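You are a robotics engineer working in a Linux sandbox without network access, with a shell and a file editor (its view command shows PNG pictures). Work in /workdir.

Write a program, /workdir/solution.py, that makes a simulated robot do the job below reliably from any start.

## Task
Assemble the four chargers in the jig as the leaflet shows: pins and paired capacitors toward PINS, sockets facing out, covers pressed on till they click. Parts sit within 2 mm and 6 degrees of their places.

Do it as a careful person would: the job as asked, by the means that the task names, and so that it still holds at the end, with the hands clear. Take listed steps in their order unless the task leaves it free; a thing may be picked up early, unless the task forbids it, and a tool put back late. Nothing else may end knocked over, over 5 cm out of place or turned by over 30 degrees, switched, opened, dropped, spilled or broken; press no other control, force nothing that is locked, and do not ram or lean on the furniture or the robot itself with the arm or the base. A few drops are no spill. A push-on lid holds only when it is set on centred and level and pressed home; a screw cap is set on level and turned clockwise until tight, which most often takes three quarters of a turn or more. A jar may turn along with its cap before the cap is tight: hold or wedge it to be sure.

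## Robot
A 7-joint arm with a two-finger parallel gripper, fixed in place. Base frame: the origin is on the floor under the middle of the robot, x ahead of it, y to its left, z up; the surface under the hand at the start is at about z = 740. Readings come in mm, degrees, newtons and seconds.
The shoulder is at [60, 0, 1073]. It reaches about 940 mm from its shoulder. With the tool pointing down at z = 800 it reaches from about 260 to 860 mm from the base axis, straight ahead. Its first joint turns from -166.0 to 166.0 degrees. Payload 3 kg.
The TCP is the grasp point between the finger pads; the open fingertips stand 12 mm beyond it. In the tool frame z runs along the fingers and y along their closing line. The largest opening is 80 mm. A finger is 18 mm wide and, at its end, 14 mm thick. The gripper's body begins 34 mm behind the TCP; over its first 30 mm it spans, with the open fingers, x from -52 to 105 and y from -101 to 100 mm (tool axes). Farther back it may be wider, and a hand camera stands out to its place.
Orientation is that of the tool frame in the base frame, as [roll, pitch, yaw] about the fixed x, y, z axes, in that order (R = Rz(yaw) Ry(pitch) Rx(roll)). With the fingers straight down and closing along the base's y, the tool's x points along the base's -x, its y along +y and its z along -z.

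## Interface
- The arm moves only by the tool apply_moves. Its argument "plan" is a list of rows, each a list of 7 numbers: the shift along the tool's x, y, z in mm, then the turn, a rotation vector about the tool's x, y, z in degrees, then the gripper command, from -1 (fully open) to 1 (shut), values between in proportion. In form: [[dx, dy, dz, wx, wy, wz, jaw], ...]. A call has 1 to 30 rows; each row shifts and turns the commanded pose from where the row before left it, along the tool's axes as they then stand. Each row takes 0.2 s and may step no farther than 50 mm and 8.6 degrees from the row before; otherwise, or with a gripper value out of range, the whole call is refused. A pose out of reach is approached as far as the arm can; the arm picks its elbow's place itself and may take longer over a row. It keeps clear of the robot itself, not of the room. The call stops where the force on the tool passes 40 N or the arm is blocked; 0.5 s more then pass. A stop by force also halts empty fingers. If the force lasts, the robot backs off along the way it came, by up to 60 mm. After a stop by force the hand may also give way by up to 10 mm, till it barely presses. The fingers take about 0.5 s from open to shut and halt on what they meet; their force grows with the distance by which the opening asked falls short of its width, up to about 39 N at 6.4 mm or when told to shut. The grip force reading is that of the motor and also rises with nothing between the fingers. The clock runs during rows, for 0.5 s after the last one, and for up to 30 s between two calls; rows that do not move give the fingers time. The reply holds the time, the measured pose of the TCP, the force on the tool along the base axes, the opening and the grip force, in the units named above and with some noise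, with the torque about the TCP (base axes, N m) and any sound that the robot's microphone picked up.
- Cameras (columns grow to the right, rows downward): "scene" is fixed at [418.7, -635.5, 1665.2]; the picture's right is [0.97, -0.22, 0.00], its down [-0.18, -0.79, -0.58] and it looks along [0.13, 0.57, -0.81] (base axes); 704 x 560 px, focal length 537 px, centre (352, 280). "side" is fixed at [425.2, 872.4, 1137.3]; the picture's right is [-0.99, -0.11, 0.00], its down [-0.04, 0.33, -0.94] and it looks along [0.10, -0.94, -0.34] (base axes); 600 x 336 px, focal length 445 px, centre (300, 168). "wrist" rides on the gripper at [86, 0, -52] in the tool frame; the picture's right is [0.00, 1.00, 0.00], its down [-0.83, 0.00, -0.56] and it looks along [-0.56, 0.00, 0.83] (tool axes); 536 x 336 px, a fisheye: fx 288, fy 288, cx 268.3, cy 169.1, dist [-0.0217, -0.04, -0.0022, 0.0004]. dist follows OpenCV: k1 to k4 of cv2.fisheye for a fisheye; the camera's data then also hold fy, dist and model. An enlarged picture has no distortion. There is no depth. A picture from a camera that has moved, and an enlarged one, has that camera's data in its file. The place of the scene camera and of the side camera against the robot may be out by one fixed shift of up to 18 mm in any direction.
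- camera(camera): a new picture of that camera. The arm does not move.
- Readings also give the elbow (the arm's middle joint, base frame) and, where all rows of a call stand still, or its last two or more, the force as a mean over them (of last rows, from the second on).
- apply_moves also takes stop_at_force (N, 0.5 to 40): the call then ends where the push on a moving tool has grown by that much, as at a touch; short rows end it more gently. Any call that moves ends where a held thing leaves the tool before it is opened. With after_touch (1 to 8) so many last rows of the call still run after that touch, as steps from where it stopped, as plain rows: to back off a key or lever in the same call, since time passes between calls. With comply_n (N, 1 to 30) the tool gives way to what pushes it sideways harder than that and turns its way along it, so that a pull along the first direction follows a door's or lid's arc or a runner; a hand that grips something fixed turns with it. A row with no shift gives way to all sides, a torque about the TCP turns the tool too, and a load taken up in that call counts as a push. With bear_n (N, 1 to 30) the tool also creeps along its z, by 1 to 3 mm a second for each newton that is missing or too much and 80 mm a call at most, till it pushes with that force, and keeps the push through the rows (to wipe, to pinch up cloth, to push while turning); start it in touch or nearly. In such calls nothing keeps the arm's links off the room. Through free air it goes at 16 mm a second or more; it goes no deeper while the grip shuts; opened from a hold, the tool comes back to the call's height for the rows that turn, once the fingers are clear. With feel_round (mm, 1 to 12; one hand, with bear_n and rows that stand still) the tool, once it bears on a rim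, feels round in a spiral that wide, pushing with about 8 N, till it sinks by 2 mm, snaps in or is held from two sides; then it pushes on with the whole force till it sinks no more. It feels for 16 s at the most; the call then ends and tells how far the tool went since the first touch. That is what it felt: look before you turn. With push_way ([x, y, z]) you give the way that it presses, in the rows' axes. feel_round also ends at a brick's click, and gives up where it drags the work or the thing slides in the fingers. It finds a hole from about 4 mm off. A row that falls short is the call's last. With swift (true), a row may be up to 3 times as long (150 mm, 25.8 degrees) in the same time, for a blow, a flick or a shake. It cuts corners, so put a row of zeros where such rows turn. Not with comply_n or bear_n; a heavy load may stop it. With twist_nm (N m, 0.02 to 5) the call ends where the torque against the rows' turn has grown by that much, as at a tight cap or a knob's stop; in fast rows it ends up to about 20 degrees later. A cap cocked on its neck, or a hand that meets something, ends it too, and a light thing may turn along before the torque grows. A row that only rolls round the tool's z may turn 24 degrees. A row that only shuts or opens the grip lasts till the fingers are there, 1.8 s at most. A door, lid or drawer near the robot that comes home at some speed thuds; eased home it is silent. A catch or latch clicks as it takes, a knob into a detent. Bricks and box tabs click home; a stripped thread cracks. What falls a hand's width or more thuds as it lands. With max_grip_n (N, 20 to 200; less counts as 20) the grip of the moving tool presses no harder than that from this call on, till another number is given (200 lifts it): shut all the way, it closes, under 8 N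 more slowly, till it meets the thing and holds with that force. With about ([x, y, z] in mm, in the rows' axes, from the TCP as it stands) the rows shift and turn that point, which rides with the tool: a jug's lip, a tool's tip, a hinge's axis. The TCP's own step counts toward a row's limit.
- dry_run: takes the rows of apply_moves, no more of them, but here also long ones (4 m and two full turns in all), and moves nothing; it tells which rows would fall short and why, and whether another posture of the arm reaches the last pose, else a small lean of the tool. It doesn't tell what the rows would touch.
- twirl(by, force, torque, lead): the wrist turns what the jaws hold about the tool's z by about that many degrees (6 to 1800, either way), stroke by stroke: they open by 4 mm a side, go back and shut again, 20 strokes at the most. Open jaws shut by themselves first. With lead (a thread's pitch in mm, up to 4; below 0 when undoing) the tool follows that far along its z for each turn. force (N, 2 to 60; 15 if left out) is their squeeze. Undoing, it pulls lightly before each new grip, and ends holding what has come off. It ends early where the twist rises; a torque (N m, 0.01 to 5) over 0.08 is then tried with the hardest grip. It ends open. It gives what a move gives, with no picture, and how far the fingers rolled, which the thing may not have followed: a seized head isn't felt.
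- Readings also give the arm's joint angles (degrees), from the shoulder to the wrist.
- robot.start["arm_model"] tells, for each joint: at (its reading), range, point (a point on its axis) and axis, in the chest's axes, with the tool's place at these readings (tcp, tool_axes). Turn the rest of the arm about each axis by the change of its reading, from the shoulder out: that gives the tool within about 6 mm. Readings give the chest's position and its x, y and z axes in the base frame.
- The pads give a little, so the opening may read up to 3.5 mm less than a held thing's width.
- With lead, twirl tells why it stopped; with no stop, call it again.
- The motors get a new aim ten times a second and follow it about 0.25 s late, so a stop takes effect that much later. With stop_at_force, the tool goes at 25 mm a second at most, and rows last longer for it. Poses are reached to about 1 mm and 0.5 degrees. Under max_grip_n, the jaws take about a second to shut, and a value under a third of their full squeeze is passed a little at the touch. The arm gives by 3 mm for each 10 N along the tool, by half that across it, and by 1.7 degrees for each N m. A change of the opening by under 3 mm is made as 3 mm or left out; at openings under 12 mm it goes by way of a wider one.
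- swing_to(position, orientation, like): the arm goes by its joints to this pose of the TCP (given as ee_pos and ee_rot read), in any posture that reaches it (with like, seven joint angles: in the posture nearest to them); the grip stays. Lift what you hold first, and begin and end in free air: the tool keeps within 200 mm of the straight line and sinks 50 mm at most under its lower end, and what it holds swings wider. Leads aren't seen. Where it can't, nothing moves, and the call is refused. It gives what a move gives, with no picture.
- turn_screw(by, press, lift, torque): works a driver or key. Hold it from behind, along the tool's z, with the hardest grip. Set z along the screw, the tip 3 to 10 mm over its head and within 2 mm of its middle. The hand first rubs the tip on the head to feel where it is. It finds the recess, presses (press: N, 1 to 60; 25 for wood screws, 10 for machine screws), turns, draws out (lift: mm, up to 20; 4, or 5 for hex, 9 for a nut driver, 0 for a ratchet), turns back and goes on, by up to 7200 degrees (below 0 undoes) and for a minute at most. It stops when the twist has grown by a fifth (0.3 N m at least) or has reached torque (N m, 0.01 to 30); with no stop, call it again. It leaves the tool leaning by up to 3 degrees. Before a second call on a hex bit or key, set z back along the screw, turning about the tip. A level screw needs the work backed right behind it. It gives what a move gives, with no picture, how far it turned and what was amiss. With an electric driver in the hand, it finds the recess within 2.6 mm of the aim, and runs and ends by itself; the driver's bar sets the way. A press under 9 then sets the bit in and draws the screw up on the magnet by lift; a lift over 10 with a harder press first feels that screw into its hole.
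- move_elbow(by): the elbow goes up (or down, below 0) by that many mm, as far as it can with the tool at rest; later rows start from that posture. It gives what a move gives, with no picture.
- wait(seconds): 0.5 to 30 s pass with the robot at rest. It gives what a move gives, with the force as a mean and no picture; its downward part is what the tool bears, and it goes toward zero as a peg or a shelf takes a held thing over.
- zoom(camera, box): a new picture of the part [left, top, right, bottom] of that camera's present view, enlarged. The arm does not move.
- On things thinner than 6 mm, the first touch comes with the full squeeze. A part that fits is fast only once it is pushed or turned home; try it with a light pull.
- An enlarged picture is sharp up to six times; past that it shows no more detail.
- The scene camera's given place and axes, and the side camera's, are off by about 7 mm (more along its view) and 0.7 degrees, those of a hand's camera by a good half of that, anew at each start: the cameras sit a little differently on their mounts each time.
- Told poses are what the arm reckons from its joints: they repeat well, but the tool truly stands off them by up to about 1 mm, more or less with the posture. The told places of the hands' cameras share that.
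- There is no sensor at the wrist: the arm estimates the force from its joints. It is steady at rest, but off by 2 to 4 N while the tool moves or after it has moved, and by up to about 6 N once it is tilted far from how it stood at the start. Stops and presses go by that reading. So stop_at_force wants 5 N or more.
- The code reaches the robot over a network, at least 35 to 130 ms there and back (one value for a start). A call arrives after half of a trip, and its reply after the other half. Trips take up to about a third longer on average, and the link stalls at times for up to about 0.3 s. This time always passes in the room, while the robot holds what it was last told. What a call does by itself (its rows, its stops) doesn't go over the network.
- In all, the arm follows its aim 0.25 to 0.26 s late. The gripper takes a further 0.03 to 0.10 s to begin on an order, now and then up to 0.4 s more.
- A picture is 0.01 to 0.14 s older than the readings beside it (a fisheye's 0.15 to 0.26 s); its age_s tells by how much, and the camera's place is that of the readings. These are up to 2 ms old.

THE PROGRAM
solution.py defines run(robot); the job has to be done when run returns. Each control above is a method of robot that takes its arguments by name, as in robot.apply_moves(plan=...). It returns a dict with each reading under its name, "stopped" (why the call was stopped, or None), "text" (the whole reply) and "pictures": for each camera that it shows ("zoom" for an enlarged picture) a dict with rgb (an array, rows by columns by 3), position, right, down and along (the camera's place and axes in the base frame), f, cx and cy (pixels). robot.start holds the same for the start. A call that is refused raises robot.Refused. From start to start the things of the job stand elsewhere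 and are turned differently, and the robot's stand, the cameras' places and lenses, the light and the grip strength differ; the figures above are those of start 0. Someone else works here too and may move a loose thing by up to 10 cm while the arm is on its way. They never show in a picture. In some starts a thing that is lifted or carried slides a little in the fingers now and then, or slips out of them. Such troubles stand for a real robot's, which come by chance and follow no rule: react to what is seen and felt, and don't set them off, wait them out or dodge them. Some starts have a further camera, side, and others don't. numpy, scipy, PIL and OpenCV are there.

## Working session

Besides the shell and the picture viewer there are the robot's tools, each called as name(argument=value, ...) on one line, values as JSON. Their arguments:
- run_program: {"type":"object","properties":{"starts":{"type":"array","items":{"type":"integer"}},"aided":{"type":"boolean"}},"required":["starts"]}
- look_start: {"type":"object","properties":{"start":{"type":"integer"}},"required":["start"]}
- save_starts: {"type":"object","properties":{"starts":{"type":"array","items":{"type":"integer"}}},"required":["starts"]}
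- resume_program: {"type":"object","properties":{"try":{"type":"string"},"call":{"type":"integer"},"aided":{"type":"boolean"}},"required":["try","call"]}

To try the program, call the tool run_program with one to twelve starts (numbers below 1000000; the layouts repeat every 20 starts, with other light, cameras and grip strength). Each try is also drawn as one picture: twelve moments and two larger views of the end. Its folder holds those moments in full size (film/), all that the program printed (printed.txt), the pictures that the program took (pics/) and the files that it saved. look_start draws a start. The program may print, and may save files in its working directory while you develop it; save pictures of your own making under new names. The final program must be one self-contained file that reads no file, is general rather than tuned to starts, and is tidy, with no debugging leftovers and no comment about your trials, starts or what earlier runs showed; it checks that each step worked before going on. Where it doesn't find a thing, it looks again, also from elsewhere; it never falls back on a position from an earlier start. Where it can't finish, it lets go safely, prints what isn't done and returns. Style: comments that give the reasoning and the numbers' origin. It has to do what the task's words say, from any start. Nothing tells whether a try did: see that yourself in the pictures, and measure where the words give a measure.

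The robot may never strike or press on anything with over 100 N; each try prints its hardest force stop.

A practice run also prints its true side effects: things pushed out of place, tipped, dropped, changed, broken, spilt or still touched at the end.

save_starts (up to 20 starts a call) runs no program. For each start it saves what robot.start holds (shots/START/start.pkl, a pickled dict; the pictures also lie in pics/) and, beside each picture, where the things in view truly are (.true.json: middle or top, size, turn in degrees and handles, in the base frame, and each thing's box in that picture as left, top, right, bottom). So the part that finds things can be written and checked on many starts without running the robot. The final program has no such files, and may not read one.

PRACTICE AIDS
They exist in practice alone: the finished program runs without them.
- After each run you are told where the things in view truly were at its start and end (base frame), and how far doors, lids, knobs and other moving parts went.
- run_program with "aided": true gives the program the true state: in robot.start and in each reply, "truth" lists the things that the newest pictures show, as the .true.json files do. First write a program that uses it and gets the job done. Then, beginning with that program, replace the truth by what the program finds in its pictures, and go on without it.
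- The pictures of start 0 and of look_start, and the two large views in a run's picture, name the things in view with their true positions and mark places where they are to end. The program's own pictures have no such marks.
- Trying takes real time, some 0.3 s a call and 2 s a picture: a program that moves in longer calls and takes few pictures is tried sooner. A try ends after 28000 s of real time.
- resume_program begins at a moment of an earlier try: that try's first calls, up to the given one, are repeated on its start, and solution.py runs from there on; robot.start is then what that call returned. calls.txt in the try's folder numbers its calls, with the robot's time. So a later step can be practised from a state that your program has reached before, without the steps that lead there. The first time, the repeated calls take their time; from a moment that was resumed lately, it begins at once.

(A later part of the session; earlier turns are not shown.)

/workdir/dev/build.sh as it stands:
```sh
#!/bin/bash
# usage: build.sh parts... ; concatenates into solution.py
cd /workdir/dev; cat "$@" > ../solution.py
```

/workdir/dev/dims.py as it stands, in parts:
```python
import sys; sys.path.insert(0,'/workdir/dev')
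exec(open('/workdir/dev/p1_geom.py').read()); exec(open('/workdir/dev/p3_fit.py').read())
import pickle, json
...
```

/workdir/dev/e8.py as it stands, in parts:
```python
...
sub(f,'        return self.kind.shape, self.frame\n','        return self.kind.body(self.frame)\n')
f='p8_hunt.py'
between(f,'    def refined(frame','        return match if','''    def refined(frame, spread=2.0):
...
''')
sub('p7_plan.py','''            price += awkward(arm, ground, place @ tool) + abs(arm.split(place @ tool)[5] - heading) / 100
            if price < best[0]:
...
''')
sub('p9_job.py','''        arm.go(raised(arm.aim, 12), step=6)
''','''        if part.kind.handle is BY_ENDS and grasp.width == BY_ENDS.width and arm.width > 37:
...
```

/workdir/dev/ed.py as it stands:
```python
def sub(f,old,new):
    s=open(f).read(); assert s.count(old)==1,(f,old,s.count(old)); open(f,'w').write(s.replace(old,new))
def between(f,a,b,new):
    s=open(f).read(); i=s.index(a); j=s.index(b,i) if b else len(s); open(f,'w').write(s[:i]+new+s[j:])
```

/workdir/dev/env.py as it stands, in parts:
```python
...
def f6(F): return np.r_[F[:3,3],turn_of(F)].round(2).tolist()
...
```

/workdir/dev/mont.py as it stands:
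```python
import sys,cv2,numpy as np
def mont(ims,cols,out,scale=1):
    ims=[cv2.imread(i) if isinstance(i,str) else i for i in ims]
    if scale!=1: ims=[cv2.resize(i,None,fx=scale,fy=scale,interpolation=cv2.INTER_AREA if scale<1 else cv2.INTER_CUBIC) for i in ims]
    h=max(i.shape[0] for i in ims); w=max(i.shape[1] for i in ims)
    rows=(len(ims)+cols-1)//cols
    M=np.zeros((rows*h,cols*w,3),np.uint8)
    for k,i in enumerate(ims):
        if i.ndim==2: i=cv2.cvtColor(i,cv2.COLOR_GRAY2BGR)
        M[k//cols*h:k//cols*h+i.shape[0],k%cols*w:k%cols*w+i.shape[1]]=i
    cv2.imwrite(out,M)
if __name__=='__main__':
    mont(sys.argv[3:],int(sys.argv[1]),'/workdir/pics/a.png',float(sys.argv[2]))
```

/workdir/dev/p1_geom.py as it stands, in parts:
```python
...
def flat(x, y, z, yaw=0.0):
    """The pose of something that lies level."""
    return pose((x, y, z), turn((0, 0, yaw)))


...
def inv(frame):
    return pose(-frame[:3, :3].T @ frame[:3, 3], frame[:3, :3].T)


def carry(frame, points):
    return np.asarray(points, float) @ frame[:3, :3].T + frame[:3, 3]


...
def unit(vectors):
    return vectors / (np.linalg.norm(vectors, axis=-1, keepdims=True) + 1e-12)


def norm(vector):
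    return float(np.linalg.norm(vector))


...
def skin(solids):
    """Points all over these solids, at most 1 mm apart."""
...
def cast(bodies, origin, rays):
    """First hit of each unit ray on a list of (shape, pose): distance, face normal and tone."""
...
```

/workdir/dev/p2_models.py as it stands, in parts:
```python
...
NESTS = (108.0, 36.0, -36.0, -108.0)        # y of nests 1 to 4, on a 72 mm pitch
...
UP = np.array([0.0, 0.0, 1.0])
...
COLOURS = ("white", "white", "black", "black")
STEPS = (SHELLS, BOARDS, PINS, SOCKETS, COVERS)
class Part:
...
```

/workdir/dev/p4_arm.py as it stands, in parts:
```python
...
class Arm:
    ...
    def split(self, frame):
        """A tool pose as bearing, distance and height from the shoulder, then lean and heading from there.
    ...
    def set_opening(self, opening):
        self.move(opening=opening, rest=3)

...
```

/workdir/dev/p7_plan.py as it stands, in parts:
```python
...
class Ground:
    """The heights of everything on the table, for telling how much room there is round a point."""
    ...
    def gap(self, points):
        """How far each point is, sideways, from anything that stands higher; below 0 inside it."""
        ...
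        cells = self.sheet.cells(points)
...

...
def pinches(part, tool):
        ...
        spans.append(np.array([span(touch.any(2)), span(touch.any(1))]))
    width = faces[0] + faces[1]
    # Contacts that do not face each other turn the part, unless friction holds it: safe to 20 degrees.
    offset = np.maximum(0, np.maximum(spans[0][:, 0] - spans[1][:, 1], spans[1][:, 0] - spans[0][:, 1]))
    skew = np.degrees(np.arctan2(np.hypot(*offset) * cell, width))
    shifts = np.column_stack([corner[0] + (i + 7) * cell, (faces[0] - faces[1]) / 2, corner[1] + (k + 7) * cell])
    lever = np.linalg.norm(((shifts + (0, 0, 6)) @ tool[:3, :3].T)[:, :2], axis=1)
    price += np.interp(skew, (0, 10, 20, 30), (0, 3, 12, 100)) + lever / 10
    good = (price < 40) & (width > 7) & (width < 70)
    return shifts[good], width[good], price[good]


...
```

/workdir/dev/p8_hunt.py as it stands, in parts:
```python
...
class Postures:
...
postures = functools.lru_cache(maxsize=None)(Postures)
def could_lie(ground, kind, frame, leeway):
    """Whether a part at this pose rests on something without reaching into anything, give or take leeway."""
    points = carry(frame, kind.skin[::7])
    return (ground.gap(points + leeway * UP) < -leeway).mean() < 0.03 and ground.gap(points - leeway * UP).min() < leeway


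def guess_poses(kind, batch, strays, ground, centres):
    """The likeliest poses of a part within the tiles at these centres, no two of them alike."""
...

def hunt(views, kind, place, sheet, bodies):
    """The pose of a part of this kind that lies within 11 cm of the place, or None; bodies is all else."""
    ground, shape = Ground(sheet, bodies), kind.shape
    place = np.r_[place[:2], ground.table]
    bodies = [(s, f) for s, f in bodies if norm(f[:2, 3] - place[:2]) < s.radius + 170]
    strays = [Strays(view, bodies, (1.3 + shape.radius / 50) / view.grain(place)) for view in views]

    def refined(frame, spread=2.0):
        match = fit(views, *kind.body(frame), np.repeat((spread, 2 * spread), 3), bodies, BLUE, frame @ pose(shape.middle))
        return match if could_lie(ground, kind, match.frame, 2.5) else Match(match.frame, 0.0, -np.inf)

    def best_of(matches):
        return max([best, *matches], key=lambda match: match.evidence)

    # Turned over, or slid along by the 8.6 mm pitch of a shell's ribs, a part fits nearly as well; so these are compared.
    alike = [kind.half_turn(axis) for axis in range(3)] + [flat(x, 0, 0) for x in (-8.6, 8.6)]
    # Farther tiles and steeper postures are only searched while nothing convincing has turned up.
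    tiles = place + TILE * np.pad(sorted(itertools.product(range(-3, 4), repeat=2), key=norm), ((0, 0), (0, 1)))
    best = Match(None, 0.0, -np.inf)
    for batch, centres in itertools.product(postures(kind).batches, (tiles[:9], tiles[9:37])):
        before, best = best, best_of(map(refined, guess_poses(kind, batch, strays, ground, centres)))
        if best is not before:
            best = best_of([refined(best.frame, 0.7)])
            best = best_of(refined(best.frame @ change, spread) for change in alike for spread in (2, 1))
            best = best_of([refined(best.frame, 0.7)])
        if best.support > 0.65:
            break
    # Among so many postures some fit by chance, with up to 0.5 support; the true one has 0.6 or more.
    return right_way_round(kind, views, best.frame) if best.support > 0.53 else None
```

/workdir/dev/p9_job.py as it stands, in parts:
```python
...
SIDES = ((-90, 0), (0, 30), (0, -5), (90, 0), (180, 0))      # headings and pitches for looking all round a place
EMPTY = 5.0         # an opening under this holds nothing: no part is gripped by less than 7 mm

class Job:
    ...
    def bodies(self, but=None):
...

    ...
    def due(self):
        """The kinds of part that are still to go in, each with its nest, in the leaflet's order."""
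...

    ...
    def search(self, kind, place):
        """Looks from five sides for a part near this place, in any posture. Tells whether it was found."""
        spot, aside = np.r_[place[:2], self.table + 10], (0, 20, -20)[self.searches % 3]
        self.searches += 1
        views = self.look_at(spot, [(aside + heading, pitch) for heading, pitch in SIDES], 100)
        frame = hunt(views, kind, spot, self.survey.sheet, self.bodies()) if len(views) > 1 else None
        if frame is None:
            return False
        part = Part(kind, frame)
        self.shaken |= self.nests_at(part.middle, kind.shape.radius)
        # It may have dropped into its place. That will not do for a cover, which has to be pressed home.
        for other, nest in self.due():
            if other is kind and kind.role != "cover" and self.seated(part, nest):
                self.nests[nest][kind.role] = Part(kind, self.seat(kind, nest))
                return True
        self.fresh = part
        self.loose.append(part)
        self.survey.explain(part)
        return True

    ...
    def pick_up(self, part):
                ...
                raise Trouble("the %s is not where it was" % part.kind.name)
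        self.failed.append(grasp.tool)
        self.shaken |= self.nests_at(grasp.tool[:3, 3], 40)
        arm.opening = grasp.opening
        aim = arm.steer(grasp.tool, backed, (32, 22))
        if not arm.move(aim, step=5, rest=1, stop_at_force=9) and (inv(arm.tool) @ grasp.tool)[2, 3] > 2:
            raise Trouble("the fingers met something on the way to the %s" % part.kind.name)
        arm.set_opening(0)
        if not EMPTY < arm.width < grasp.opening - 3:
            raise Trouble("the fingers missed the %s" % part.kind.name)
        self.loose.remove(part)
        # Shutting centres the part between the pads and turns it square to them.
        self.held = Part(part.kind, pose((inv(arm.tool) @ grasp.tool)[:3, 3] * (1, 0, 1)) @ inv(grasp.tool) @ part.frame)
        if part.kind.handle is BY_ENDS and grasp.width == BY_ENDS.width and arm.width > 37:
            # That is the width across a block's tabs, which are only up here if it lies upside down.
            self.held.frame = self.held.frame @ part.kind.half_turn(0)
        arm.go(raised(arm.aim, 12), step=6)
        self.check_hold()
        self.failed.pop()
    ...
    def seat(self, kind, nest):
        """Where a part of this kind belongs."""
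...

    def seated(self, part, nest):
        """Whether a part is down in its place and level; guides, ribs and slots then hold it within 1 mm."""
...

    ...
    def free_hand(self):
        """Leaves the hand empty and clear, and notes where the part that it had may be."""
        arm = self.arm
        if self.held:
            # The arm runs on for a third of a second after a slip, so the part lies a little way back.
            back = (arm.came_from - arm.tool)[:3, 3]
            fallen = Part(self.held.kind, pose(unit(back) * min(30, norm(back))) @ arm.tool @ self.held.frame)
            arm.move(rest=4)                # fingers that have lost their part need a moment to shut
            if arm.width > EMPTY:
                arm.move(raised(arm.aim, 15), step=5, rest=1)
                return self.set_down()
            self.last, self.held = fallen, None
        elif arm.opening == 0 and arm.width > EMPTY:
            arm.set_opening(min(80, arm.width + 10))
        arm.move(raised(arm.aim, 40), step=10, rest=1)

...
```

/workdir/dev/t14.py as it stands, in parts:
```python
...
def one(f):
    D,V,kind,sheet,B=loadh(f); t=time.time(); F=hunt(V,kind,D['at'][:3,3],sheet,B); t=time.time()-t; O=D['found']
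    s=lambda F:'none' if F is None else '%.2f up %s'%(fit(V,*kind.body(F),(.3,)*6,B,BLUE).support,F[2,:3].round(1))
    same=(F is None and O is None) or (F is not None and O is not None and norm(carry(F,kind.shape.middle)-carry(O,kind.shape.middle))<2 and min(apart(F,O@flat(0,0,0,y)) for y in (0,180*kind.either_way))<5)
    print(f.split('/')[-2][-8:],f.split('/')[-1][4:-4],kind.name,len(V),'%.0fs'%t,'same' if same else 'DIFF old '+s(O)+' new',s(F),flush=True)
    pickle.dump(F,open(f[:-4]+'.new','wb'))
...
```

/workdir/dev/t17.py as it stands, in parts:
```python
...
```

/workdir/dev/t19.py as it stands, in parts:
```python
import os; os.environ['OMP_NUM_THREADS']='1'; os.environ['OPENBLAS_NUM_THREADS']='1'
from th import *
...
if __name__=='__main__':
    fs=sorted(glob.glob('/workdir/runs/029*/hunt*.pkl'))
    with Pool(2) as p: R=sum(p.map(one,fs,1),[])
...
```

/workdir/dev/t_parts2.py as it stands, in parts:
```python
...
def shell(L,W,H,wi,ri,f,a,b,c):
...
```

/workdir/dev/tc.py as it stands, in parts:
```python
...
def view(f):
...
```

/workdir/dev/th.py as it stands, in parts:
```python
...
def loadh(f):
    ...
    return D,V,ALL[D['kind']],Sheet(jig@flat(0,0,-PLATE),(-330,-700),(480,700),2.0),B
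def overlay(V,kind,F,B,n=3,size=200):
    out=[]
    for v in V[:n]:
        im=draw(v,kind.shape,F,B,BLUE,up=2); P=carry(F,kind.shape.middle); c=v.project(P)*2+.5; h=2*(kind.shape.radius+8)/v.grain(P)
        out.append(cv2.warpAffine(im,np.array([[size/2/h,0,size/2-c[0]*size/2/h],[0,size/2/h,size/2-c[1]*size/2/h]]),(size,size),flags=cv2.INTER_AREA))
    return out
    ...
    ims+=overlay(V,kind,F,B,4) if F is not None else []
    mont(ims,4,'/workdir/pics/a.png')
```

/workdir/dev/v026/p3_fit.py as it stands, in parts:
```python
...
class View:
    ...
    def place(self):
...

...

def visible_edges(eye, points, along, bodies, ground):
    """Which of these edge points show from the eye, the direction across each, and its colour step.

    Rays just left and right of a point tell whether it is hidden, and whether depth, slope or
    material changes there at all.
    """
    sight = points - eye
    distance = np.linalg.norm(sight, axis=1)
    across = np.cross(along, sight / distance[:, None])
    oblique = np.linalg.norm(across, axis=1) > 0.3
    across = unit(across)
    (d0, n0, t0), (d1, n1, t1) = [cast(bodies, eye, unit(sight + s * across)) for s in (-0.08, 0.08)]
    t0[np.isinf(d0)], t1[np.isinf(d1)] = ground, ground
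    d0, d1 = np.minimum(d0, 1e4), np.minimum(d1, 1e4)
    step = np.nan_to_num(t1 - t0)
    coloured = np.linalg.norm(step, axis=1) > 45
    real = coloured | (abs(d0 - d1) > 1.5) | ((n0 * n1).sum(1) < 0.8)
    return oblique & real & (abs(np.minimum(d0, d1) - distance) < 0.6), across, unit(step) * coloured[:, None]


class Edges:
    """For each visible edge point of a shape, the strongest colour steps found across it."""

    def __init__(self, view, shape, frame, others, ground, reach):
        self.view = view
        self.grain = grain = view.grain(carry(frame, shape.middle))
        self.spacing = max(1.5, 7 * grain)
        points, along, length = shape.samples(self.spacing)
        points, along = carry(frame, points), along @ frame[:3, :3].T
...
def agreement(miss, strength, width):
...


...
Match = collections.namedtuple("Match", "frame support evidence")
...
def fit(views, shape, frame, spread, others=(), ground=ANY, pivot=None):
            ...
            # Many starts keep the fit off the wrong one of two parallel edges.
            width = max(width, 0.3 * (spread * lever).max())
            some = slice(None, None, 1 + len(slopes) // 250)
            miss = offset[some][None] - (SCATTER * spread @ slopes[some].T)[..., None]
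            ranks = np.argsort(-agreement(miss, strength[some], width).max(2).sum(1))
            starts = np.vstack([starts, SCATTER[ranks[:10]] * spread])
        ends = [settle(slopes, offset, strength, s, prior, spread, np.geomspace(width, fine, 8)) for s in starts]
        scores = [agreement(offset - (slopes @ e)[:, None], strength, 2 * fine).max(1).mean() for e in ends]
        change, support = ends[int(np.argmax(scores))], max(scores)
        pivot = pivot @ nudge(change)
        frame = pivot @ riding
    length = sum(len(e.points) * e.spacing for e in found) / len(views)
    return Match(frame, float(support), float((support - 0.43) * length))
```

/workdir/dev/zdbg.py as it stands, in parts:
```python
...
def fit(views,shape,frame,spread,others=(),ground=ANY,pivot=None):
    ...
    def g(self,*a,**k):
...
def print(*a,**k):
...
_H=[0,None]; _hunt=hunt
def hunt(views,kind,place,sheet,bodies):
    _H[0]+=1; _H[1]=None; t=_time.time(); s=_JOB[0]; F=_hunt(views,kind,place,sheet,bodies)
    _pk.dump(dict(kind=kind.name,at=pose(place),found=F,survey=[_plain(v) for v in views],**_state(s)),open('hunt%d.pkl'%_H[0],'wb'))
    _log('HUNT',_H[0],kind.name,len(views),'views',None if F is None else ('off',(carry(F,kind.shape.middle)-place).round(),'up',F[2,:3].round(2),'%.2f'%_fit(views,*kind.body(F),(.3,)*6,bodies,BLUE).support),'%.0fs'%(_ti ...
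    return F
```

```bash
cd /workdir/dev; cat > t20.py <<'EOF'
import os; os.environ['OMP_NUM_THREADS']='1'; os.environ['OPENBLAS_NUM_THREADS']='1'
from th import *
import env
ims=[]
for f in sorted(glob.glob('/workdir/runs/029*/hunt*.pkl')):
    D,V,kind,sheet,B=loadh(f)
    for N in D['nests']:
        names=[n for n,_ in N]; col=names[0].split()[0]; shell=N[0][1]
        if any('cover' in n for n in names) or norm(shell[:2,3]-D['at'][:2,3])>70: continue
        for st in STEPS[2:4]:
            k=st[col]; seat=shell@k.seat; present=k.name in names
            if not present and k is kind and norm(carry(seat,k.shape.middle)[:2]-D['at'][:2,3])<40: continue
            O=[(s,F) for s,F in B if not(s is k.shape and norm(F[:3,3]-seat[:3,3])<3) and norm(F[:2,3]-seat[:2,3])<s.radius+80]
            m=fit(V[::3],k.shape,seat,(1,1,.7,1,1,1),O)
            if (m.support>.54 and not present) or (m.support<.52 and present):
                print(f[-25:],k.name,present,round(m.support,2))
                for im in overlay(V[::3],k,m.frame,O,2,250):
                    cv2.putText(im,'%s %.2f'%(present,m.support),(3,15),0,.5,(0,255,255),1); ims.append(im)
mont(ims,6,'/workdir/pics/a.png')
EOF
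time python3 t20.py
```

```text
ns/029_start111/hunt1.pkl flat pin block False 0.56
ns/029_start111/hunt1.pkl white socket block False 0.59
s/029_start111/hunt15.pkl black socket block True 0.38
s/029_start111/hunt16.pkl black socket block True 0.44
s/029_start113/hunt12.pkl black socket block False 0.6
s/029_start113/hunt18.pkl black socket block False 0.66
s/029_start113/hunt25.pkl white socket block True 0.51
s/029_start115/hunt11.pkl white socket block False 0.55
s/029_start115/hunt13.pkl black socket block False 0.73
s/029_start115/hunt14.pkl black socket block False 0.74
ns/029_start116/hunt5.pkl flat pin block False 0.56
ns/029_start116/hunt5.pkl white socket block False 0.64
real	0m27.329s
user	0m24.393s
sys	0m1.393s
```

View /workdir/pics/a.png

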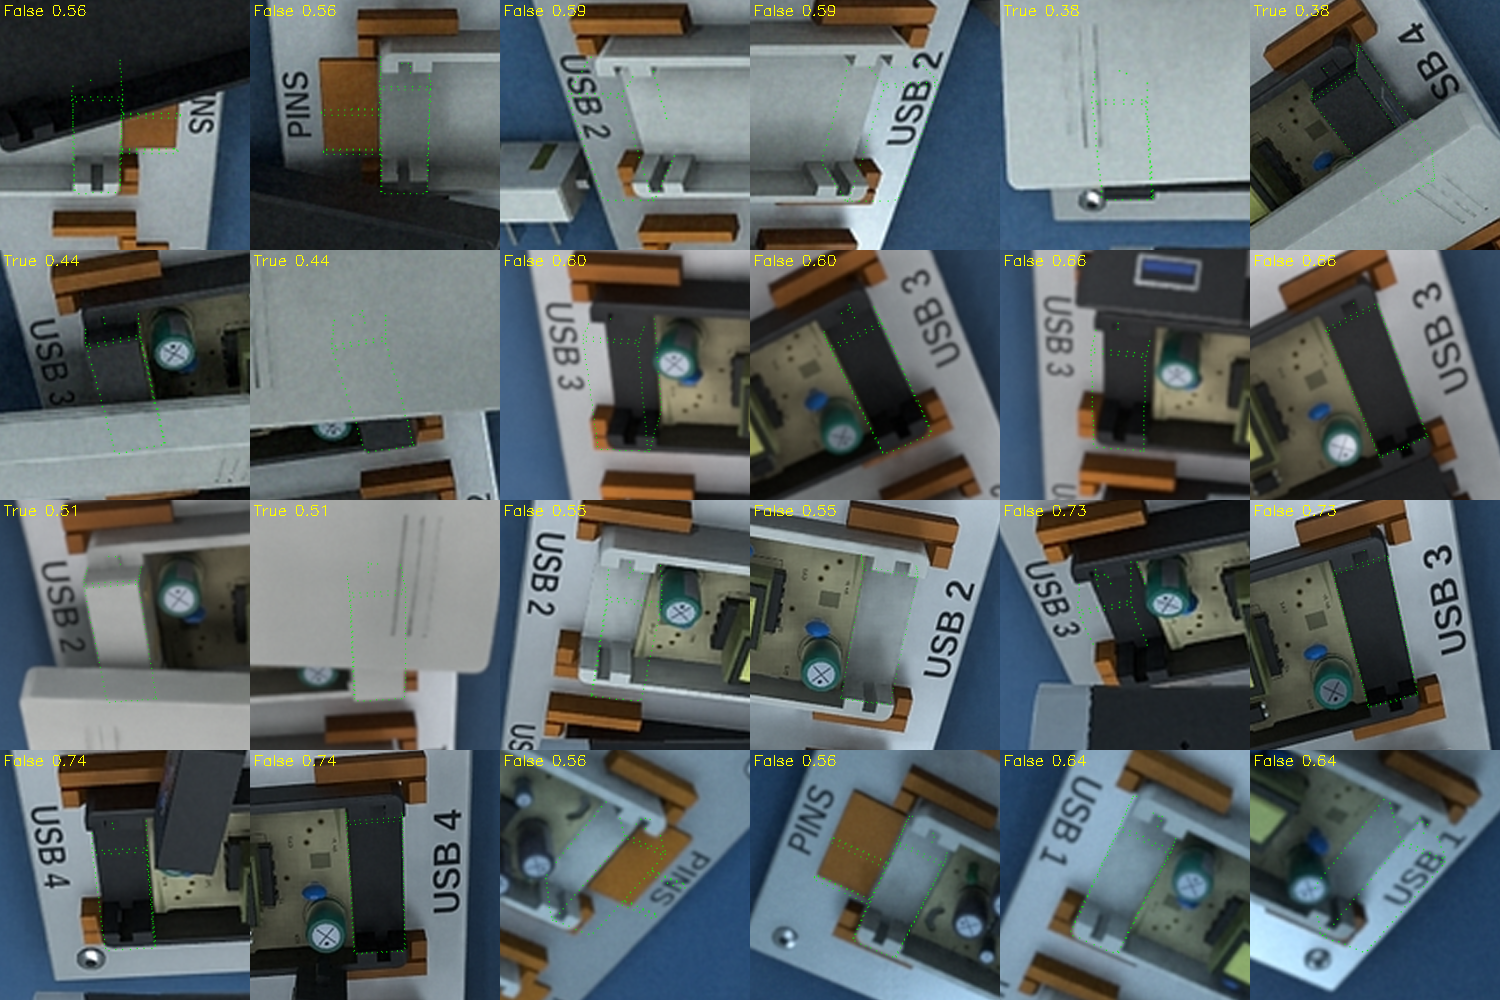

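```bash
cd /workdir/dev; sed -i "s/for N in D\['nests'\]:/for N in filter(None,D['nests']):/; s/02\[69\]\*/029*/" t19.py; time python3 t19.py
```

```text
('black socket block', False) 14 [0.31 0.47 0.74] [0.12 0.23 0.53] [0.3  0.48 0.78] [0.07 0.16 0.36] [0.3  0.43 0.6 ] [0.14 0.22 0.33]
('black socket block', True) 1 [0.81 0.81 0.81] [0.82 0.82 0.82] [0.81 0.81 0.81] [0.83 0.83 0.83] [0.71 0.71 0.71] [0.77 0.77 0.77]
('flat pin block', False) 7 [0.3  0.37 0.56] [0.18 0.23 0.41] [0.23 0.38 0.49] [0.14 0.18 0.35] [0.26 0.3  0.42] [0.17 0.21 0.35]
('flat pin block', True) 8 [0.77 0.83 0.86] [0.84 0.84 0.87] [0.77 0.81 0.86] [0.81 0.84 0.88] [0.76 0.79 0.85] [0.82 0.84 0.9 ]
('round pin block', False) 6 [0.25 0.35 0.44] [0.18 0.26 0.39] [0.22 0.35 0.52] [0.12 0.26 0.46] [0.25 0.33 0.41] [0.15 0.24 0.38]
('round pin block', True) 9 [0.7  0.73 0.8 ] [0.72 0.76 0.83] [0.7  0.73 0.82] [0.69 0.75 0.8 ] [0.64 0.7  0.77] [0.68 0.73 0.8 ]
('white socket block', False) 10 [0.44 0.53 0.64] [0.21 0.37 0.57] [0.46 0.57 0.64] [0.15 0.42 0.53] [0.41 0.51 0.57] [0.25 0.38 0.48]
('white socket block', True) 2 [0.81 0.83 0.86] [0.77 0.8  0.83] [0.77 0.82 0.87] [0.79 0.83 0.87] [0.77 0.78 0.78] [0.79 0.79 0.79]
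real	0m42.785s
user	1m18.137s
sys	0m3.266s
```

```bash
cd /workdir/dev; mkdir -p v029; cp p*.py z*.py v029/; cat > e9.py <<'EOF'
from ed import *
between('p3_fit.py','def visible_edges(','class Edges:','''def contrast(eye, points, across, gap, bodies, ground):
    """Casts a ray this gap to either side of each point.

    Gives the nearer hit's distance, whether depth, slope or material changes there, and the colour step.
    """
    (d0, n0, t0), (d1, n1, t1) = [cast(bodies, eye, unit(points + s * across - eye)) for s in (-gap, gap)]
    t0[np.isinf(d0)], t1[np.isinf(d1)] = ground, ground
    d0, d1 = np.minimum(d0, 1e4), np.minimum(d1, 1e4)
    step, nearer = np.nan_to_num(t1 - t0), np.minimum(d0, d1)
    coloured = np.linalg.norm(step, axis=1) > 45
    changes = coloured | (abs(d0 - d1) > 1.25 + 3 * gap) | ((n0 * n1).sum(1) < 0.8)
    return nearer, changes & (nearer < 1e4), unit(step) * coloured[:, None]


def visible_edges(eye, points, along, bodies, ground):
    """Which of these edge points show from the eye, the direction across each, and its colour step."""
    distance = np.linalg.norm(points - eye, axis=1)
    across = np.cross(along, unit(points - eye))
    oblique = np.linalg.norm(across, axis=1) > 0.3
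    nearer, changes, step = contrast(eye, points, unit(across), 0.08, bodies, ground)
    return oblique & changes & (abs(nearer - distance) < 0.6), unit(across), step


''')
sub('p3_fit.py','''        change, support = ends[int(np.argmax(scores))], max(scores)
''','''        change = ends[int(np.argmax(scores))]
''')
sub('p3_fit.py','''    length = sum(len(e.points) * e.spacing for e in found) / len(views)
    return Match(frame, float(support), float((support - 0.43) * length))
''','''    # Where the other bodies have an edge within 0.9 mm, finding one says nothing about the shape.
    telling = [~contrast(e.view.place, e.points, e.across, 0.9, others, ground)[1] for e in found]
    borne_out = agreement(offset - (slopes @ change)[:, None], strength, 2 * fine).max(1)[np.concatenate(telling)]
    support = borne_out.sum() / max(12, len(borne_out))
    length = sum(t.sum() * e.spacing for t, e in zip(telling, found)) / len(views)
    return Match(frame, float(support), float((support - 0.43) * length))
''')
sub('p8_hunt.py','< -leeway).mean() < 0.03','< -leeway).mean() < 0.07')
EOF
python3 e9.py; python3 t17.py; P=2 python3 t14.py 029_start113:14 029_start115:11
```

```text
029_start113:14 white socket block [-11.26, -6.29, 6.61, -67.12, 70.26, 67.33]
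  0.70 36 [-11.26, -6.3, 6.62, -67.11, 70.23, 67.28] in 0.03 rest -78.0 low 750.9
  0.80 47 [-10.28, 12.4, 6.72, 72.01, 67.69, -70.65] in 0.048 rest -78.0 low 750.7
  0.80 47 [-10.28, 12.4, 6.72, 67.15, -71.42, 67.5] in 0.052 rest -78.0 low 750.7
  0.70 36 [-11.26, -6.3, 6.62, -71.0, -67.85, -71.56] in 0.029 rest -78.0 low 750.9
  0.33 -0 [-45.16, 108.51, 2.62, -0.03, 0.5, -0.2] in 0.696 rest -33.0 low 753.3
  0.29 -15 [-47.17, 36.09, 1.49, -1.45, 4.21, -0.55] in 0.014 rest -31.4 low 751.3
  0.20 -22 [-43.81, -36.47, 3.93, 0.73, 1.71, 0.05] in 0.023 rest -16.6 low 754.2
  0.29 -5 [-44.79, -107.24, 1.32, -1.68, -0.28, -0.26] in 0.04 rest -33.7 low 751.5
029_start115:11 white socket block [-57.33, 109.16, 13.5, -0.3, 86.1, -1.39]
  0.51 10 [-57.34, 109.16, 13.52, -0.28, 86.14, -1.38] in 0.0 rest -4.0 low 757.1
  0.46 4 [-38.68, 109.77, 14.96, -130.46, -0.75, 121.93] in 0.011 rest -4.0 low 757.2
  0.48 6 [-38.66, 108.82, 14.87, -1.76, -93.98, 0.48] in 0.0 rest -4.0 low 757.0
  0.51 11 [-57.33, 109.15, 13.51, 122.03, 0.4, 130.64] in 0.0 rest -4.0 low 757.1
  0.80 37 [-45.2, 108.64, 2.44, -0.28, -0.26, -0.65] in 0.048 rest -33.1 low 752.5
  0.39 -4 [-45.16, 36.16, 1.32, -2.24, -2.05, -0.66] in 0.058 rest -33.4 low 750.7
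  0.17 -10 [-42.87, -36.09, 0.28, -1.81, 1.03, 0.6] in 0.256 rest -35.7 low 749.9
  0.00 0 [-46.02, -108.48, 2.57, -0.0, 0.0, 0.27] in 0.014 rest -32.2 low 752.8
start115 11 white socket block 5 19s DIFF old 0.51 up [-1.  -0.   0.1] new 0.80 up [ 0. -0.  1.]
start113 14 white socket block 5 20s DIFF old 0.70 up [-1. -0.  0.] new 0.80 up [-1.  0. -0.]
```

```bash
cd /workdir/dev; cat > e10.py <<'EOF'
from ed import *
sub('p7_plan.py','''    good = (price < 40) & (width > 7) & (width < 70)
''','''    # A grip on a thin wall could not be told from an empty one.
    good = (price < 40) & (width > 11) & (width < 70)
''')
sub('p9_job.py','''no part is gripped by less than 7 mm''','''no part is gripped by less than 11 mm''')
sub('p9_job.py','''        if not EMPTY < arm.width < grasp.opening - 3:
            raise''','''        if not EMPTY < arm.width < grasp.opening - 3:
            arm.set_opening(grasp.opening)          # they may still have caught a corner of it
            raise''')
sub('p9_job.py','''        elif arm.opening == 0 and arm.width > EMPTY:
            arm.set_opening(min(80, arm.width + 10))
''','')
EOF
python3 e10.py; sed -i "s/'same' if same else/'same '+s(F) if same else/" t14.py; ls /workdir/runs/029*/hunt*.pkl | wc -l; (P=2 python3 t14.py '029:*' > t14.log 2>&1 &) ; sleep 570; cat t14.log
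```

```text
76
start111 10 black socket block 5 13s same 0.84 up [0. 0. 1.] 0.84 up [0. 0. 1.]
start111 11 black socket block 5 18s same 0.70 up [-1.   0.3  0.1] 0.70 up [-1.   0.3  0.1]
start111 1 black shell 5 32s same 0.80 up [ 0.4 -0.   0.9] 0.80 up [ 0.4 -0.   0.9]
start111 12 black socket block 5 10s same 0.83 up [-1.  0.  0.] 0.83 up [-1.  0.  0.]
start111 13 black socket block 5 10s same 0.80 up [-1.  0. -0.] 0.80 up [-1.  0. -0.]
start111 14 black socket block 5 10s same 0.75 up [-0.  0.  1.] 0.75 up [-0.  0.  1.]
start111 15 white cover 5 43s same 0.78 up [-0.   0.6  0.8] 0.78 up [-0.   0.6  0.8]
start111 16 white cover 5 41s same 0.82 up [ 0.  -0.6  0.8] 0.82 up [ 0.  -0.6  0.8]
start111 17 black cover 5 42s same 0.70 up [ 0.  -0.2  1. ] 0.70 up [ 0.  -0.2  1. ]
start111 2 black shell 4 48s same 0.78 up [-0.  0.  1.] 0.78 up [-0.  0.  1.]
start111 3 black shell 5 26s same 0.78 up [-0.2  0.   1. ] 0.78 up [-0.2  0.   1. ]
start111 4 board 5 26s same 0.76 up [0.  0.3 1. ] 0.76 up [0.  0.3 1. ]
start111 5 board 4 19s same 0.77 up [-0. -0.  1.] 0.77 up [-0. -0.  1.]
start111 6 board 4 9s same 0.78 up [ 0. -0.  1.] 0.78 up [ 0. -0.  1.]
start111 7 flat pin block 4 17s same 0.90 up [-0. -0.  1.] 0.90 up [-0. -0.  1.]
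start111 8 round pin block 5 15s same 0.72 up [0. 0. 1.] 0.72 up [0. 0. 1.]
start113 1 white shell 5 25s same 0.87 up [ 0. -0.  1.] 0.87 up [ 0. -0.  1.]
start111 9 white socket block 5 43s DIFF old 0.81 up [ 0. -0.  1.] new none
start113 10 flat pin block 5 16s same 0.89 up [-0. -0.  1.] 0.89 up [-0. -0.  1.]
start113 12 white socket block 5 20s same 0.81 up [ 0.4 -0.3  0.8] 0.81 up [ 0.4 -0.3  0.8]
start113 13 white socket block 5 19s same 0.84 up [-0. -0.  1.] 0.84 up [-0. -0.  1.]
start113 14 white socket block 5 19s DIFF old 0.70 up [-1. -0.  0.] new 0.80 up [-1.  0. -0.]
start113 15 white socket block 5 10s same 0.82 up [-1.  0. -0.] 0.82 up [-1.  0. -0.]
start113 16 white socket block 5 10s same 0.85 up [-1.  0.  0.] 0.85 up [-1.  0.  0.]
start113 17 white socket block 5 10s same 0.90 up [-0.  0.  1.] 0.90 up [-0.  0.  1.]
start113 11 round pin block 5 112s same 0.62 up [-0. -0.  1.] 0.62 up [-0. -0.  1.]
start113 18 black socket block 5 21s same 0.72 up [-0.7 -0.  -0.7] 0.72 up [-0.7 -0.  -0.7]
start113 19 black socket block 5 10s same 0.74 up [-1.  0.  0.] 0.74 up [-1.  0.  0.]
start113 20 black socket block 5 9s same 0.76 up [-1. -0. -0.] 0.76 up [-1. -0. -0.]
start113 21 black socket block 5 9s same 0.76 up [ 0. -0.  1.] 0.76 up [ 0. -0.  1.]
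start113 2 white shell 5 28s same 0.75 up [-0.   0.4  0.9] 0.75 up [-0.   0.4  0.9]
start113 23 black socket block 5 12s same 0.75 up [-1. -0. -0.] 0.75 up [-1. -0. -0.]
start113 22 black socket block 5 20s same 0.71 up [-0.8  0.6 -0. ] 0.71 up [-0.8  0.6 -0. ]
start113 24 black socket block 5 11s same 0.77 up [0. 0. 1.] 0.77 up [0. 0. 1.]
start113 25 white cover 5 41s same 0.72 up [0.  0.2 1. ] 0.72 up [0.  0.2 1. ]
```

```bash
cd /workdir/dev; sleep 560; tail -n +36 t14.log | cut -c1-100; grep -B3 -A6 'HUNT 9' /workdir/runs/029_start111/log.txt | cut -c1-160
```

```text
start113 26 black cover 4 268s same 0.61 up [-0. -0.  1.] 0.61 up [-0. -0.  1.]
start113 28 black cover 5 39s same 0.70 up [-0.2 -0.4  0.9] 0.70 up [-0.2 -0.4  0.9]
start113 27 black cover 5 423s same 0.64 up [-0.3  0.3  0.9] 0.64 up [-0.3  0.3  0.9]
start113 4 black shell 5 30s same 0.79 up [ 0. -0.  1.] 0.79 up [ 0. -0.  1.]
start113 5 black shell 5 27s same 0.73 up [-0.3  0.   0.9] 0.73 up [-0.3  0.   0.9]
start113 6 board 5 31s same 0.85 up [ 0.1  0.4 -0.9] 0.85 up [ 0.1  0.4 -0.9]
start113 7 board 5 17s same 0.86 up [ 0.  0. -1.] 0.86 up [ 0.  0. -1.]
start113 8 board 5 16s same 0.76 up [0. 0. 1.] 0.76 up [0. 0. 1.]
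start113 9 flat pin block 5 27s same 0.81 up [1. 0. 0.] 0.81 up [1. 0. 0.]
start115 1 white shell 5 28s same 0.89 up [ 0.2 -0.   1. ] 0.89 up [ 0.2 -0.   1. ]
start115 10 round pin block 4 12s same 0.74 up [-0.  0.  1.] 0.74 up [-0.  0.  1.]
start115 11 white socket block 5 20s DIFF old 0.51 up [-1.  -0.   0.1] new 0.80 up [ 0. -0.  1.]
start113 3 white shell 5 379s same none none
start115 12 white socket block 5 10s same 0.87 up [ 1. -0. -0.] 0.87 up [ 1. -0. -0.]
start115 13 white socket block 5 20s same 0.85 up [ 1.   0.2 -0. ] 0.85 up [ 1.   0.2 -0. ]
start115 14 black socket block 5 21s same 0.75 up [-0.  0.  1.] 0.75 up [-0.  0.  1.]
start115 15 black socket block 4 7s same 0.86 up [-0.  0.  1.] 0.86 up [-0.  0.  1.]
[659 1338]    fit 149 line_up 0.74 | -0.1 -0.1 0.0 0.0 -0.0 -0.1
[664 1341]   ! DROP forced   0.0 [ 402. -380.  789.]
[664 1343] SAY Setback: the arm was stopped: DROP forced.
[681 1373] HUNT 9 white socket block 5 views ('off', array([-0., -1., 12.]), 'up', array([ 0.01, -0.01,  1.  ]), '0.79') 25s
[681 1373] REVIEW 2
[689 1414]    fit 150 align_jig 0.87 | 0.0 -0.0 -0.2 -0.0 0.0 0.0
[689 1414]    fit 151 align_jig 0.87 | 0.0 0.1 0.2 0.0 0.0 -0.0
[689 1414]    fit 152 shows_seated 0.91 | 0.0 0.0 -0.1 -0.0 0.1 0.1
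[689 1414]    fit 153 shows_seated 0.58 | -1.1 1.0 1.2 1.1 1.0 -0.6
[689 1414]    fit 154 shows_seated 0.86 | -0.4 -0.3 -0.1 -0.1 0.5 -0.1
```

```bash
cd /workdir/dev; cat > t21.py <<'EOF'
from th import *
import env
run,n=sys.argv[1].split(':'); D,V,kind,sheet,B=loadh(glob.glob(f'/workdir/runs/{run}*/hunt{n}.pkl')[0]); F=D['found']
print(f6(inv(D['jig'])@F)); g=Ground(sheet,B)
_f=env.fit
def fit2(views,shape,frame,*a):
    m=_f(views,shape,frame,*a); P=carry(m.frame,kind.skin[::7])
    print('  ',f6(inv(D['jig'])@frame),'-> %.2f %.0f'%(m.support,m.evidence),f6(inv(D['jig'])@m.frame),(g.gap(P+2.5*UP)<-2.5).mean().round(3)); return m
env.fit=fit2
hunt(V,kind,D['at'][:3,3],sheet,B)
EOF
python3 t21.py 029_start111:9 | head -50
```

```text
[-45.72, 36.12, 2.56, -0.6, -0.55, -0.51]
   [-49.21, -21.71, 6.3, 61.84, -85.78, 85.79] -> 0.44 1 [-51.01, -20.84, 1.0, 60.13, -79.27, 92.6] 0.436
   [-45.5, 41.16, 3.76, 51.94, -73.83, 81.95] -> 0.42 -1 [-46.27, 38.56, 2.76, 42.85, -90.62, 71.97] 0.371
   [-45.88, -21.0, 3.0, 9.64, -44.85, 96.21] -> 0.37 -8 [-48.07, -22.7, 5.58, 7.49, -40.09, 98.96] 0.049
   [-50.0, 35.51, 14.06, 84.65, -133.49, 55.09] -> 0.40 -5 [-52.56, 34.76, 13.37, 85.1, -130.04, 57.85] 0.163
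   [-44.58, 35.34, 1.76, -39.78, 2.02, 97.37] -> 0.39 -5 [-46.12, 35.16, -1.95, -44.68, 3.78, 90.57] 0.338
   [-46.12, -24.67, 9.14, 75.14, -95.99, 64.33] -> 0.44 1 [-48.65, -27.62, 6.39, 63.16, -100.79, 66.29] 0.247
   [-50.88, 36.91, 16.09, 116.42, 20.05, 113.56] -> 0.46 3 [-51.51, 35.52, 15.06, 114.82, 3.91, 128.34] 0.025
   [-47.08, 43.4, 8.0, 55.57, -94.76, 71.93] -> 0.41 -3 [-47.99, 40.97, 5.64, 50.05, -100.75, 73.34] 0.258
   [-51.72, 45.42, 13.78, 94.72, -122.21, 71.2] -> 0.38 -7 [-51.45, 46.39, 10.73, 80.94, -123.59, 73.75] 0.21
   [-50.15, 50.5, 10.36, 44.02, -82.36, 92.68] -> 0.41 -3 [-50.52, 49.04, 5.38, 45.61, -85.13, 94.85] 0.205
   [-45.85, 32.74, -0.78, -20.56, -6.09, 85.98] -> 0.42 -2 [-45.35, 34.86, -2.88, -27.0, -17.63, 83.29] 0.34
   [-53.77, 45.93, 15.26, -123.19, 103.73, -52.84] -> 0.40 -3 [-54.49, 47.79, 15.04, -126.99, 105.62, -50.11] 0.177
   [-51.51, 35.52, 15.06, 114.82, 3.91, 128.34] -> 0.47 5 [-51.54, 35.65, 15.06, 115.15, 2.59, 130.27] 0.027
   [-33.01, 34.75, 17.4, -6.91, -96.94, 1.93] -> 0.49 7 [-38.87, 36.46, 14.91, -3.03, -97.39, 1.06] 0.003
   [-33.01, 34.75, 17.4, -6.91, -96.94, 1.93] -> 0.50 8 [-33.54, 35.76, 15.81, -3.76, -92.87, 0.2] 0.036
   [-33.01, 34.75, 17.4, 133.4, -9.51, -117.92] -> 0.47 4 [-38.93, 36.62, 14.97, 134.59, -3.68, -118.68] 0.005
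   [-33.01, 34.75, 17.4, 133.4, -9.51, -117.92] -> 0.50 8 [-33.38, 35.73, 15.87, -131.07, 5.63, 123.16] 0.036
   [-51.54, 35.65, 15.06, -1.86, 82.86, -6.68] -> 0.46 4 [-57.56, 35.45, 12.58, -0.26, 82.94, -1.4] 0.012
   [-51.54, 35.65, 15.06, -1.86, 82.86, -6.68] -> 0.46 4 [-51.47, 35.95, 14.92, -0.71, 82.69, -5.05] 0.025
   [-50.51, 34.8, 6.57, 115.15, 2.59, 130.27] -> 0.43 0 [-50.98, 31.16, 6.45, 122.74, -2.01, 131.28] 0.242
   [-50.51, 34.8, 6.57, 115.15, 2.59, 130.27] -> 0.47 3 [-50.74, 35.49, 5.1, 112.87, 2.55, 130.13] 0.273
   [-52.57, 36.51, 23.56, 115.15, 2.59, 130.27] -> 0.44 1 [-50.52, 36.84, 15.6, 103.29, 0.77, 145.99] 0.015
   [-52.57, 36.51, 23.56, 115.15, 2.59, 130.27] -> 0.37 -8 [-52.62, 38.69, 21.01, 114.15, 5.16, 130.55] 0.011
   [-33.38, 35.73, 15.87, -131.07, 5.63, 123.16] -> 0.50 8 [-33.72, 35.85, 15.34, 128.45, -4.56, -125.93] 0.034
   [-46.12, -24.67, 9.14, 75.14, -95.99, 64.33] -> 0.44 1 [-48.65, -27.62, 6.39, 63.16, -100.79, 66.29] 0.247
   [-45.64, -24.18, 3.76, 51.94, -73.83, 81.95] -> 0.39 -3 [-49.15, -22.68, -1.89, 53.81, -73.81, 84.95] 0.614
   [-48.64, -42.25, 3.63, -52.48, 64.59, 60.54] -> 0.39 -5 [-47.2, -40.28, 3.81, -56.59, 55.65, 52.05] 0.208
   [-44.92, -27.44, 4.85, 39.29, -70.71, 61.25] -> 0.48 8 [-45.83, -29.98, 4.79, 50.25, -63.0, 57.37] 0.153
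   [-46.39, -25.21, 4.64, 44.1, -52.81, 90.16] -> 0.40 -3 [-48.2, -24.11, 0.79, 37.65, -55.58, 98.61] 0.249
   [-46.83, -27.91, -0.0, 25.95, -33.71, 110.52] -> 0.41 -3 [-49.8, -26.68, -0.94, 24.62, -37.04, 117.52] 0.267
   [-48.07, -24.46, 10.92, 72.32, -97.9, 86.14] -> 0.39 -5 [-51.91, -21.69, 7.36, 64.38, -99.65, 89.85] 0.215
   [-46.21, -42.54, 7.81, -80.47, 73.94, 61.36] -> 0.40 -3 [-49.85, -38.98, 4.34, -81.75, 65.59, 59.57] 0.292
   [-46.72, -27.77, 10.05, 56.11, -116.83, 58.79] -> 0.41 -3 [-45.1, -26.52, 12.46, 43.51, -117.95, 60.15] 0.075
   [-48.86, -24.41, 5.86, 67.12, -76.71, 100.2] -> 0.38 -5 [-52.74, -25.76, 2.13, 58.97, -82.61, 105.91] 0.315
   [-43.56, -28.0, 1.32, 14.54, -41.9, 82.97] -> 0.44 2 [-44.98, -29.06, 2.5, 6.09, -48.16, 78.42] 0.127
   [-55.77, -45.75, 7.6, -52.21, 94.36, 41.16] -> 0.47 5 [-50.95, -43.05, 6.67, -56.61, 97.6, 35.5] 0.255
```

```bash
cd /workdir/dev; cat > e11.py <<'EOF'
from ed import *
sub('p8_hunt.py','''def hunt(views, kind, place, sheet, bodies):
    """The pose of a part of this kind that lies within 11 cm of the place, or None; bodies is all else."""
''','''def hunt(views, kind, place, sheet, bodies, seats):
    """The pose of a part of this kind that lies within 11 cm of the place, or None; bodies is all else.

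    seats: poses to try first. A part that has dropped into its place shows few edges of its own.
    """
''')
sub('p8_hunt.py','''    best = Match(None, 0.0, -np.inf)
    for batch, centres in itertools.product(postures(kind).batches, (tiles[:9], tiles[9:37])):
        before, best = best, best_of(map(refined, guess_poses(kind, batch, strays, ground, centres)))
''','''    rounds = (guess_poses(kind, batch, strays, ground, centres)
              for batch in postures(kind).batches for centres in (tiles[:9], tiles[9:37]))
    best = Match(None, 0.0, -np.inf)
    for guesses in itertools.chain([[seat for seat in seats if norm(seat[:2, 3] - place[:2]) < 70]], rounds):
        before, best = best, best_of(map(refined, guesses))
''')
sub('p9_job.py','''        frame = hunt(views, kind, spot, self.survey.sheet, self.bodies()) if len(views) > 1 else None
''','''        seats = {nest: self.seat(kind, nest) for other, nest in self.due() if other is kind}
        frame = hunt(views, kind, spot, self.survey.sheet, self.bodies(), seats.values()) if len(views) > 1 else None
''')
sub('p9_job.py','''        for other, nest in self.due():
            if other is kind and kind.role != "cover" and self.seated(part, nest):
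                self.nests[nest][kind.role] = Part(kind, self.seat(kind, nest))
''','''        for nest, seat in seats.items():
            if kind.role != "cover" and self.seated(part, nest):
                self.nests[nest][kind.role] = Part(kind, seat)
''')
sub('zdbg.py','def hunt(views,kind,place,sheet,bodies):','def hunt(views,kind,place,sheet,bodies,seats):')
sub('zdbg.py','F=_hunt(views,kind,place,sheet,bodies)','F=_hunt(views,kind,place,sheet,bodies,seats)')
sub('th.py','def overlay(','''def seats_of(D,kind):
    out=[]
    for y,c in zip(NESTS,COLOURS):
        nom=D['jig']@flat(0,y,0); N=[N for N in D['nests'] if N and norm(N[0][1][:3,3]-nom[:3,3])<5]
        if kind in [st[c] for st in STEPS] and not(N and kind.name in [n for n,_ in N[0]]): out.append((N[0][0][1] if N else nom)@kind.seat)
    return out
def overlay(''')
sub('t14.py','sheet,B); t=time','sheet,B,seats_of(D,kind)); t=time')
EOF
tail -n +53 t14.log | cut -c1-100; pkill -f t14.py; python3 e11.py; P=2 timeout 500 python3 t14.py 029_start111:9 029_start115:11 029_start113:1[2-4] 029_start113:18 029_start113:22 029_start111:[1347] 029_start111:15 | cut -c1-100
```

```text
start115 2 black shell 5 30s same 0.77 up [-0.1  0.3  1. ] 0.77 up [-0.1  0.3  1. ]
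start115 3 board 5 25s same 0.66 up [0. 0. 1.] 0.66 up [0. 0. 1.]
start115 4 board 4 11s same 0.82 up [-0.  0.  1.] 0.82 up [-0.  0.  1.]
start115 6 board 4 20s same 0.79 up [0. 0. 1.] 0.79 up [0. 0. 1.]
start115 5 board 5 53s same 0.68 up [0.  0.6 0.8] 0.68 up [0.  0.6 0.8]
start115 7 flat pin block 5 56s same 0.84 up [-0.  0.  1.] 0.84 up [-0.  0.  1.]
start115 8 flat pin block 5 37s same 0.86 up [ 0. -0.  1.] 0.86 up [ 0. -0.  1.]
start115 9 round pin block 5 30s same 0.77 up [-0. -0.  1.] 0.77 up [-0. -0.  1.]
start116 1 white shell 5 29s same 0.82 up [-0.   0.2  1. ] 0.82 up [-0.   0.2  1. ]
start115 11 white socket block 5 8s DIFF old 0.51 up [-1.  -0.   0.1] new 0.81 up [ 0. -0.  1.]
start111 9 white socket block 5 9s same 0.81 up [ 0. -0.  1.] 0.81 up [ 0. -0.  1.]
start113 12 white socket block 5 20s same 0.81 up [ 0.4 -0.3  0.8] 0.81 up [ 0.4 -0.3  0.8]
start113 13 white socket block 5 19s same 0.84 up [-0. -0.  1.] 0.84 up [-0. -0.  1.]
start113 18 black socket block 5 20s same 0.72 up [-0.7 -0.  -0.7] 0.72 up [-0.7 -0.  -0.7]
start113 14 white socket block 5 25s DIFF old 0.70 up [-1. -0.  0.] new 0.80 up [-1.  0. -0.]
start113 22 black socket block 5 30s same 0.71 up [-0.8  0.6 -0. ] 0.71 up [-0.8  0.6 -0. ]
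start111 1 black shell 5 46s same 0.80 up [ 0.4 -0.   0.9] 0.80 up [ 0.4 -0.   0.9]
start111 4 board 5 13s same 0.76 up [0.  0.3 1. ] 0.76 up [0.  0.3 1. ]
start111 3 black shell 5 43s same 0.78 up [-0.2  0.   1. ] 0.78 up [-0.2  0.   1. ]
start111 7 flat pin block 4 26s same 0.90 up [-0. -0.  1.] 0.90 up [-0. -0.  1.]
start111 15 white cover 5 48s same 0.78 up [-0.   0.6  0.8] 0.78 up [-0.   0.6  0.8]
```

```bash
cd /workdir/dev; ./build.sh p[1-9]_*.py zdbg.py; python3 -c "import ast;ast.parse(open('/workdir/solution.py').read())"
```

```text
(no output)
```

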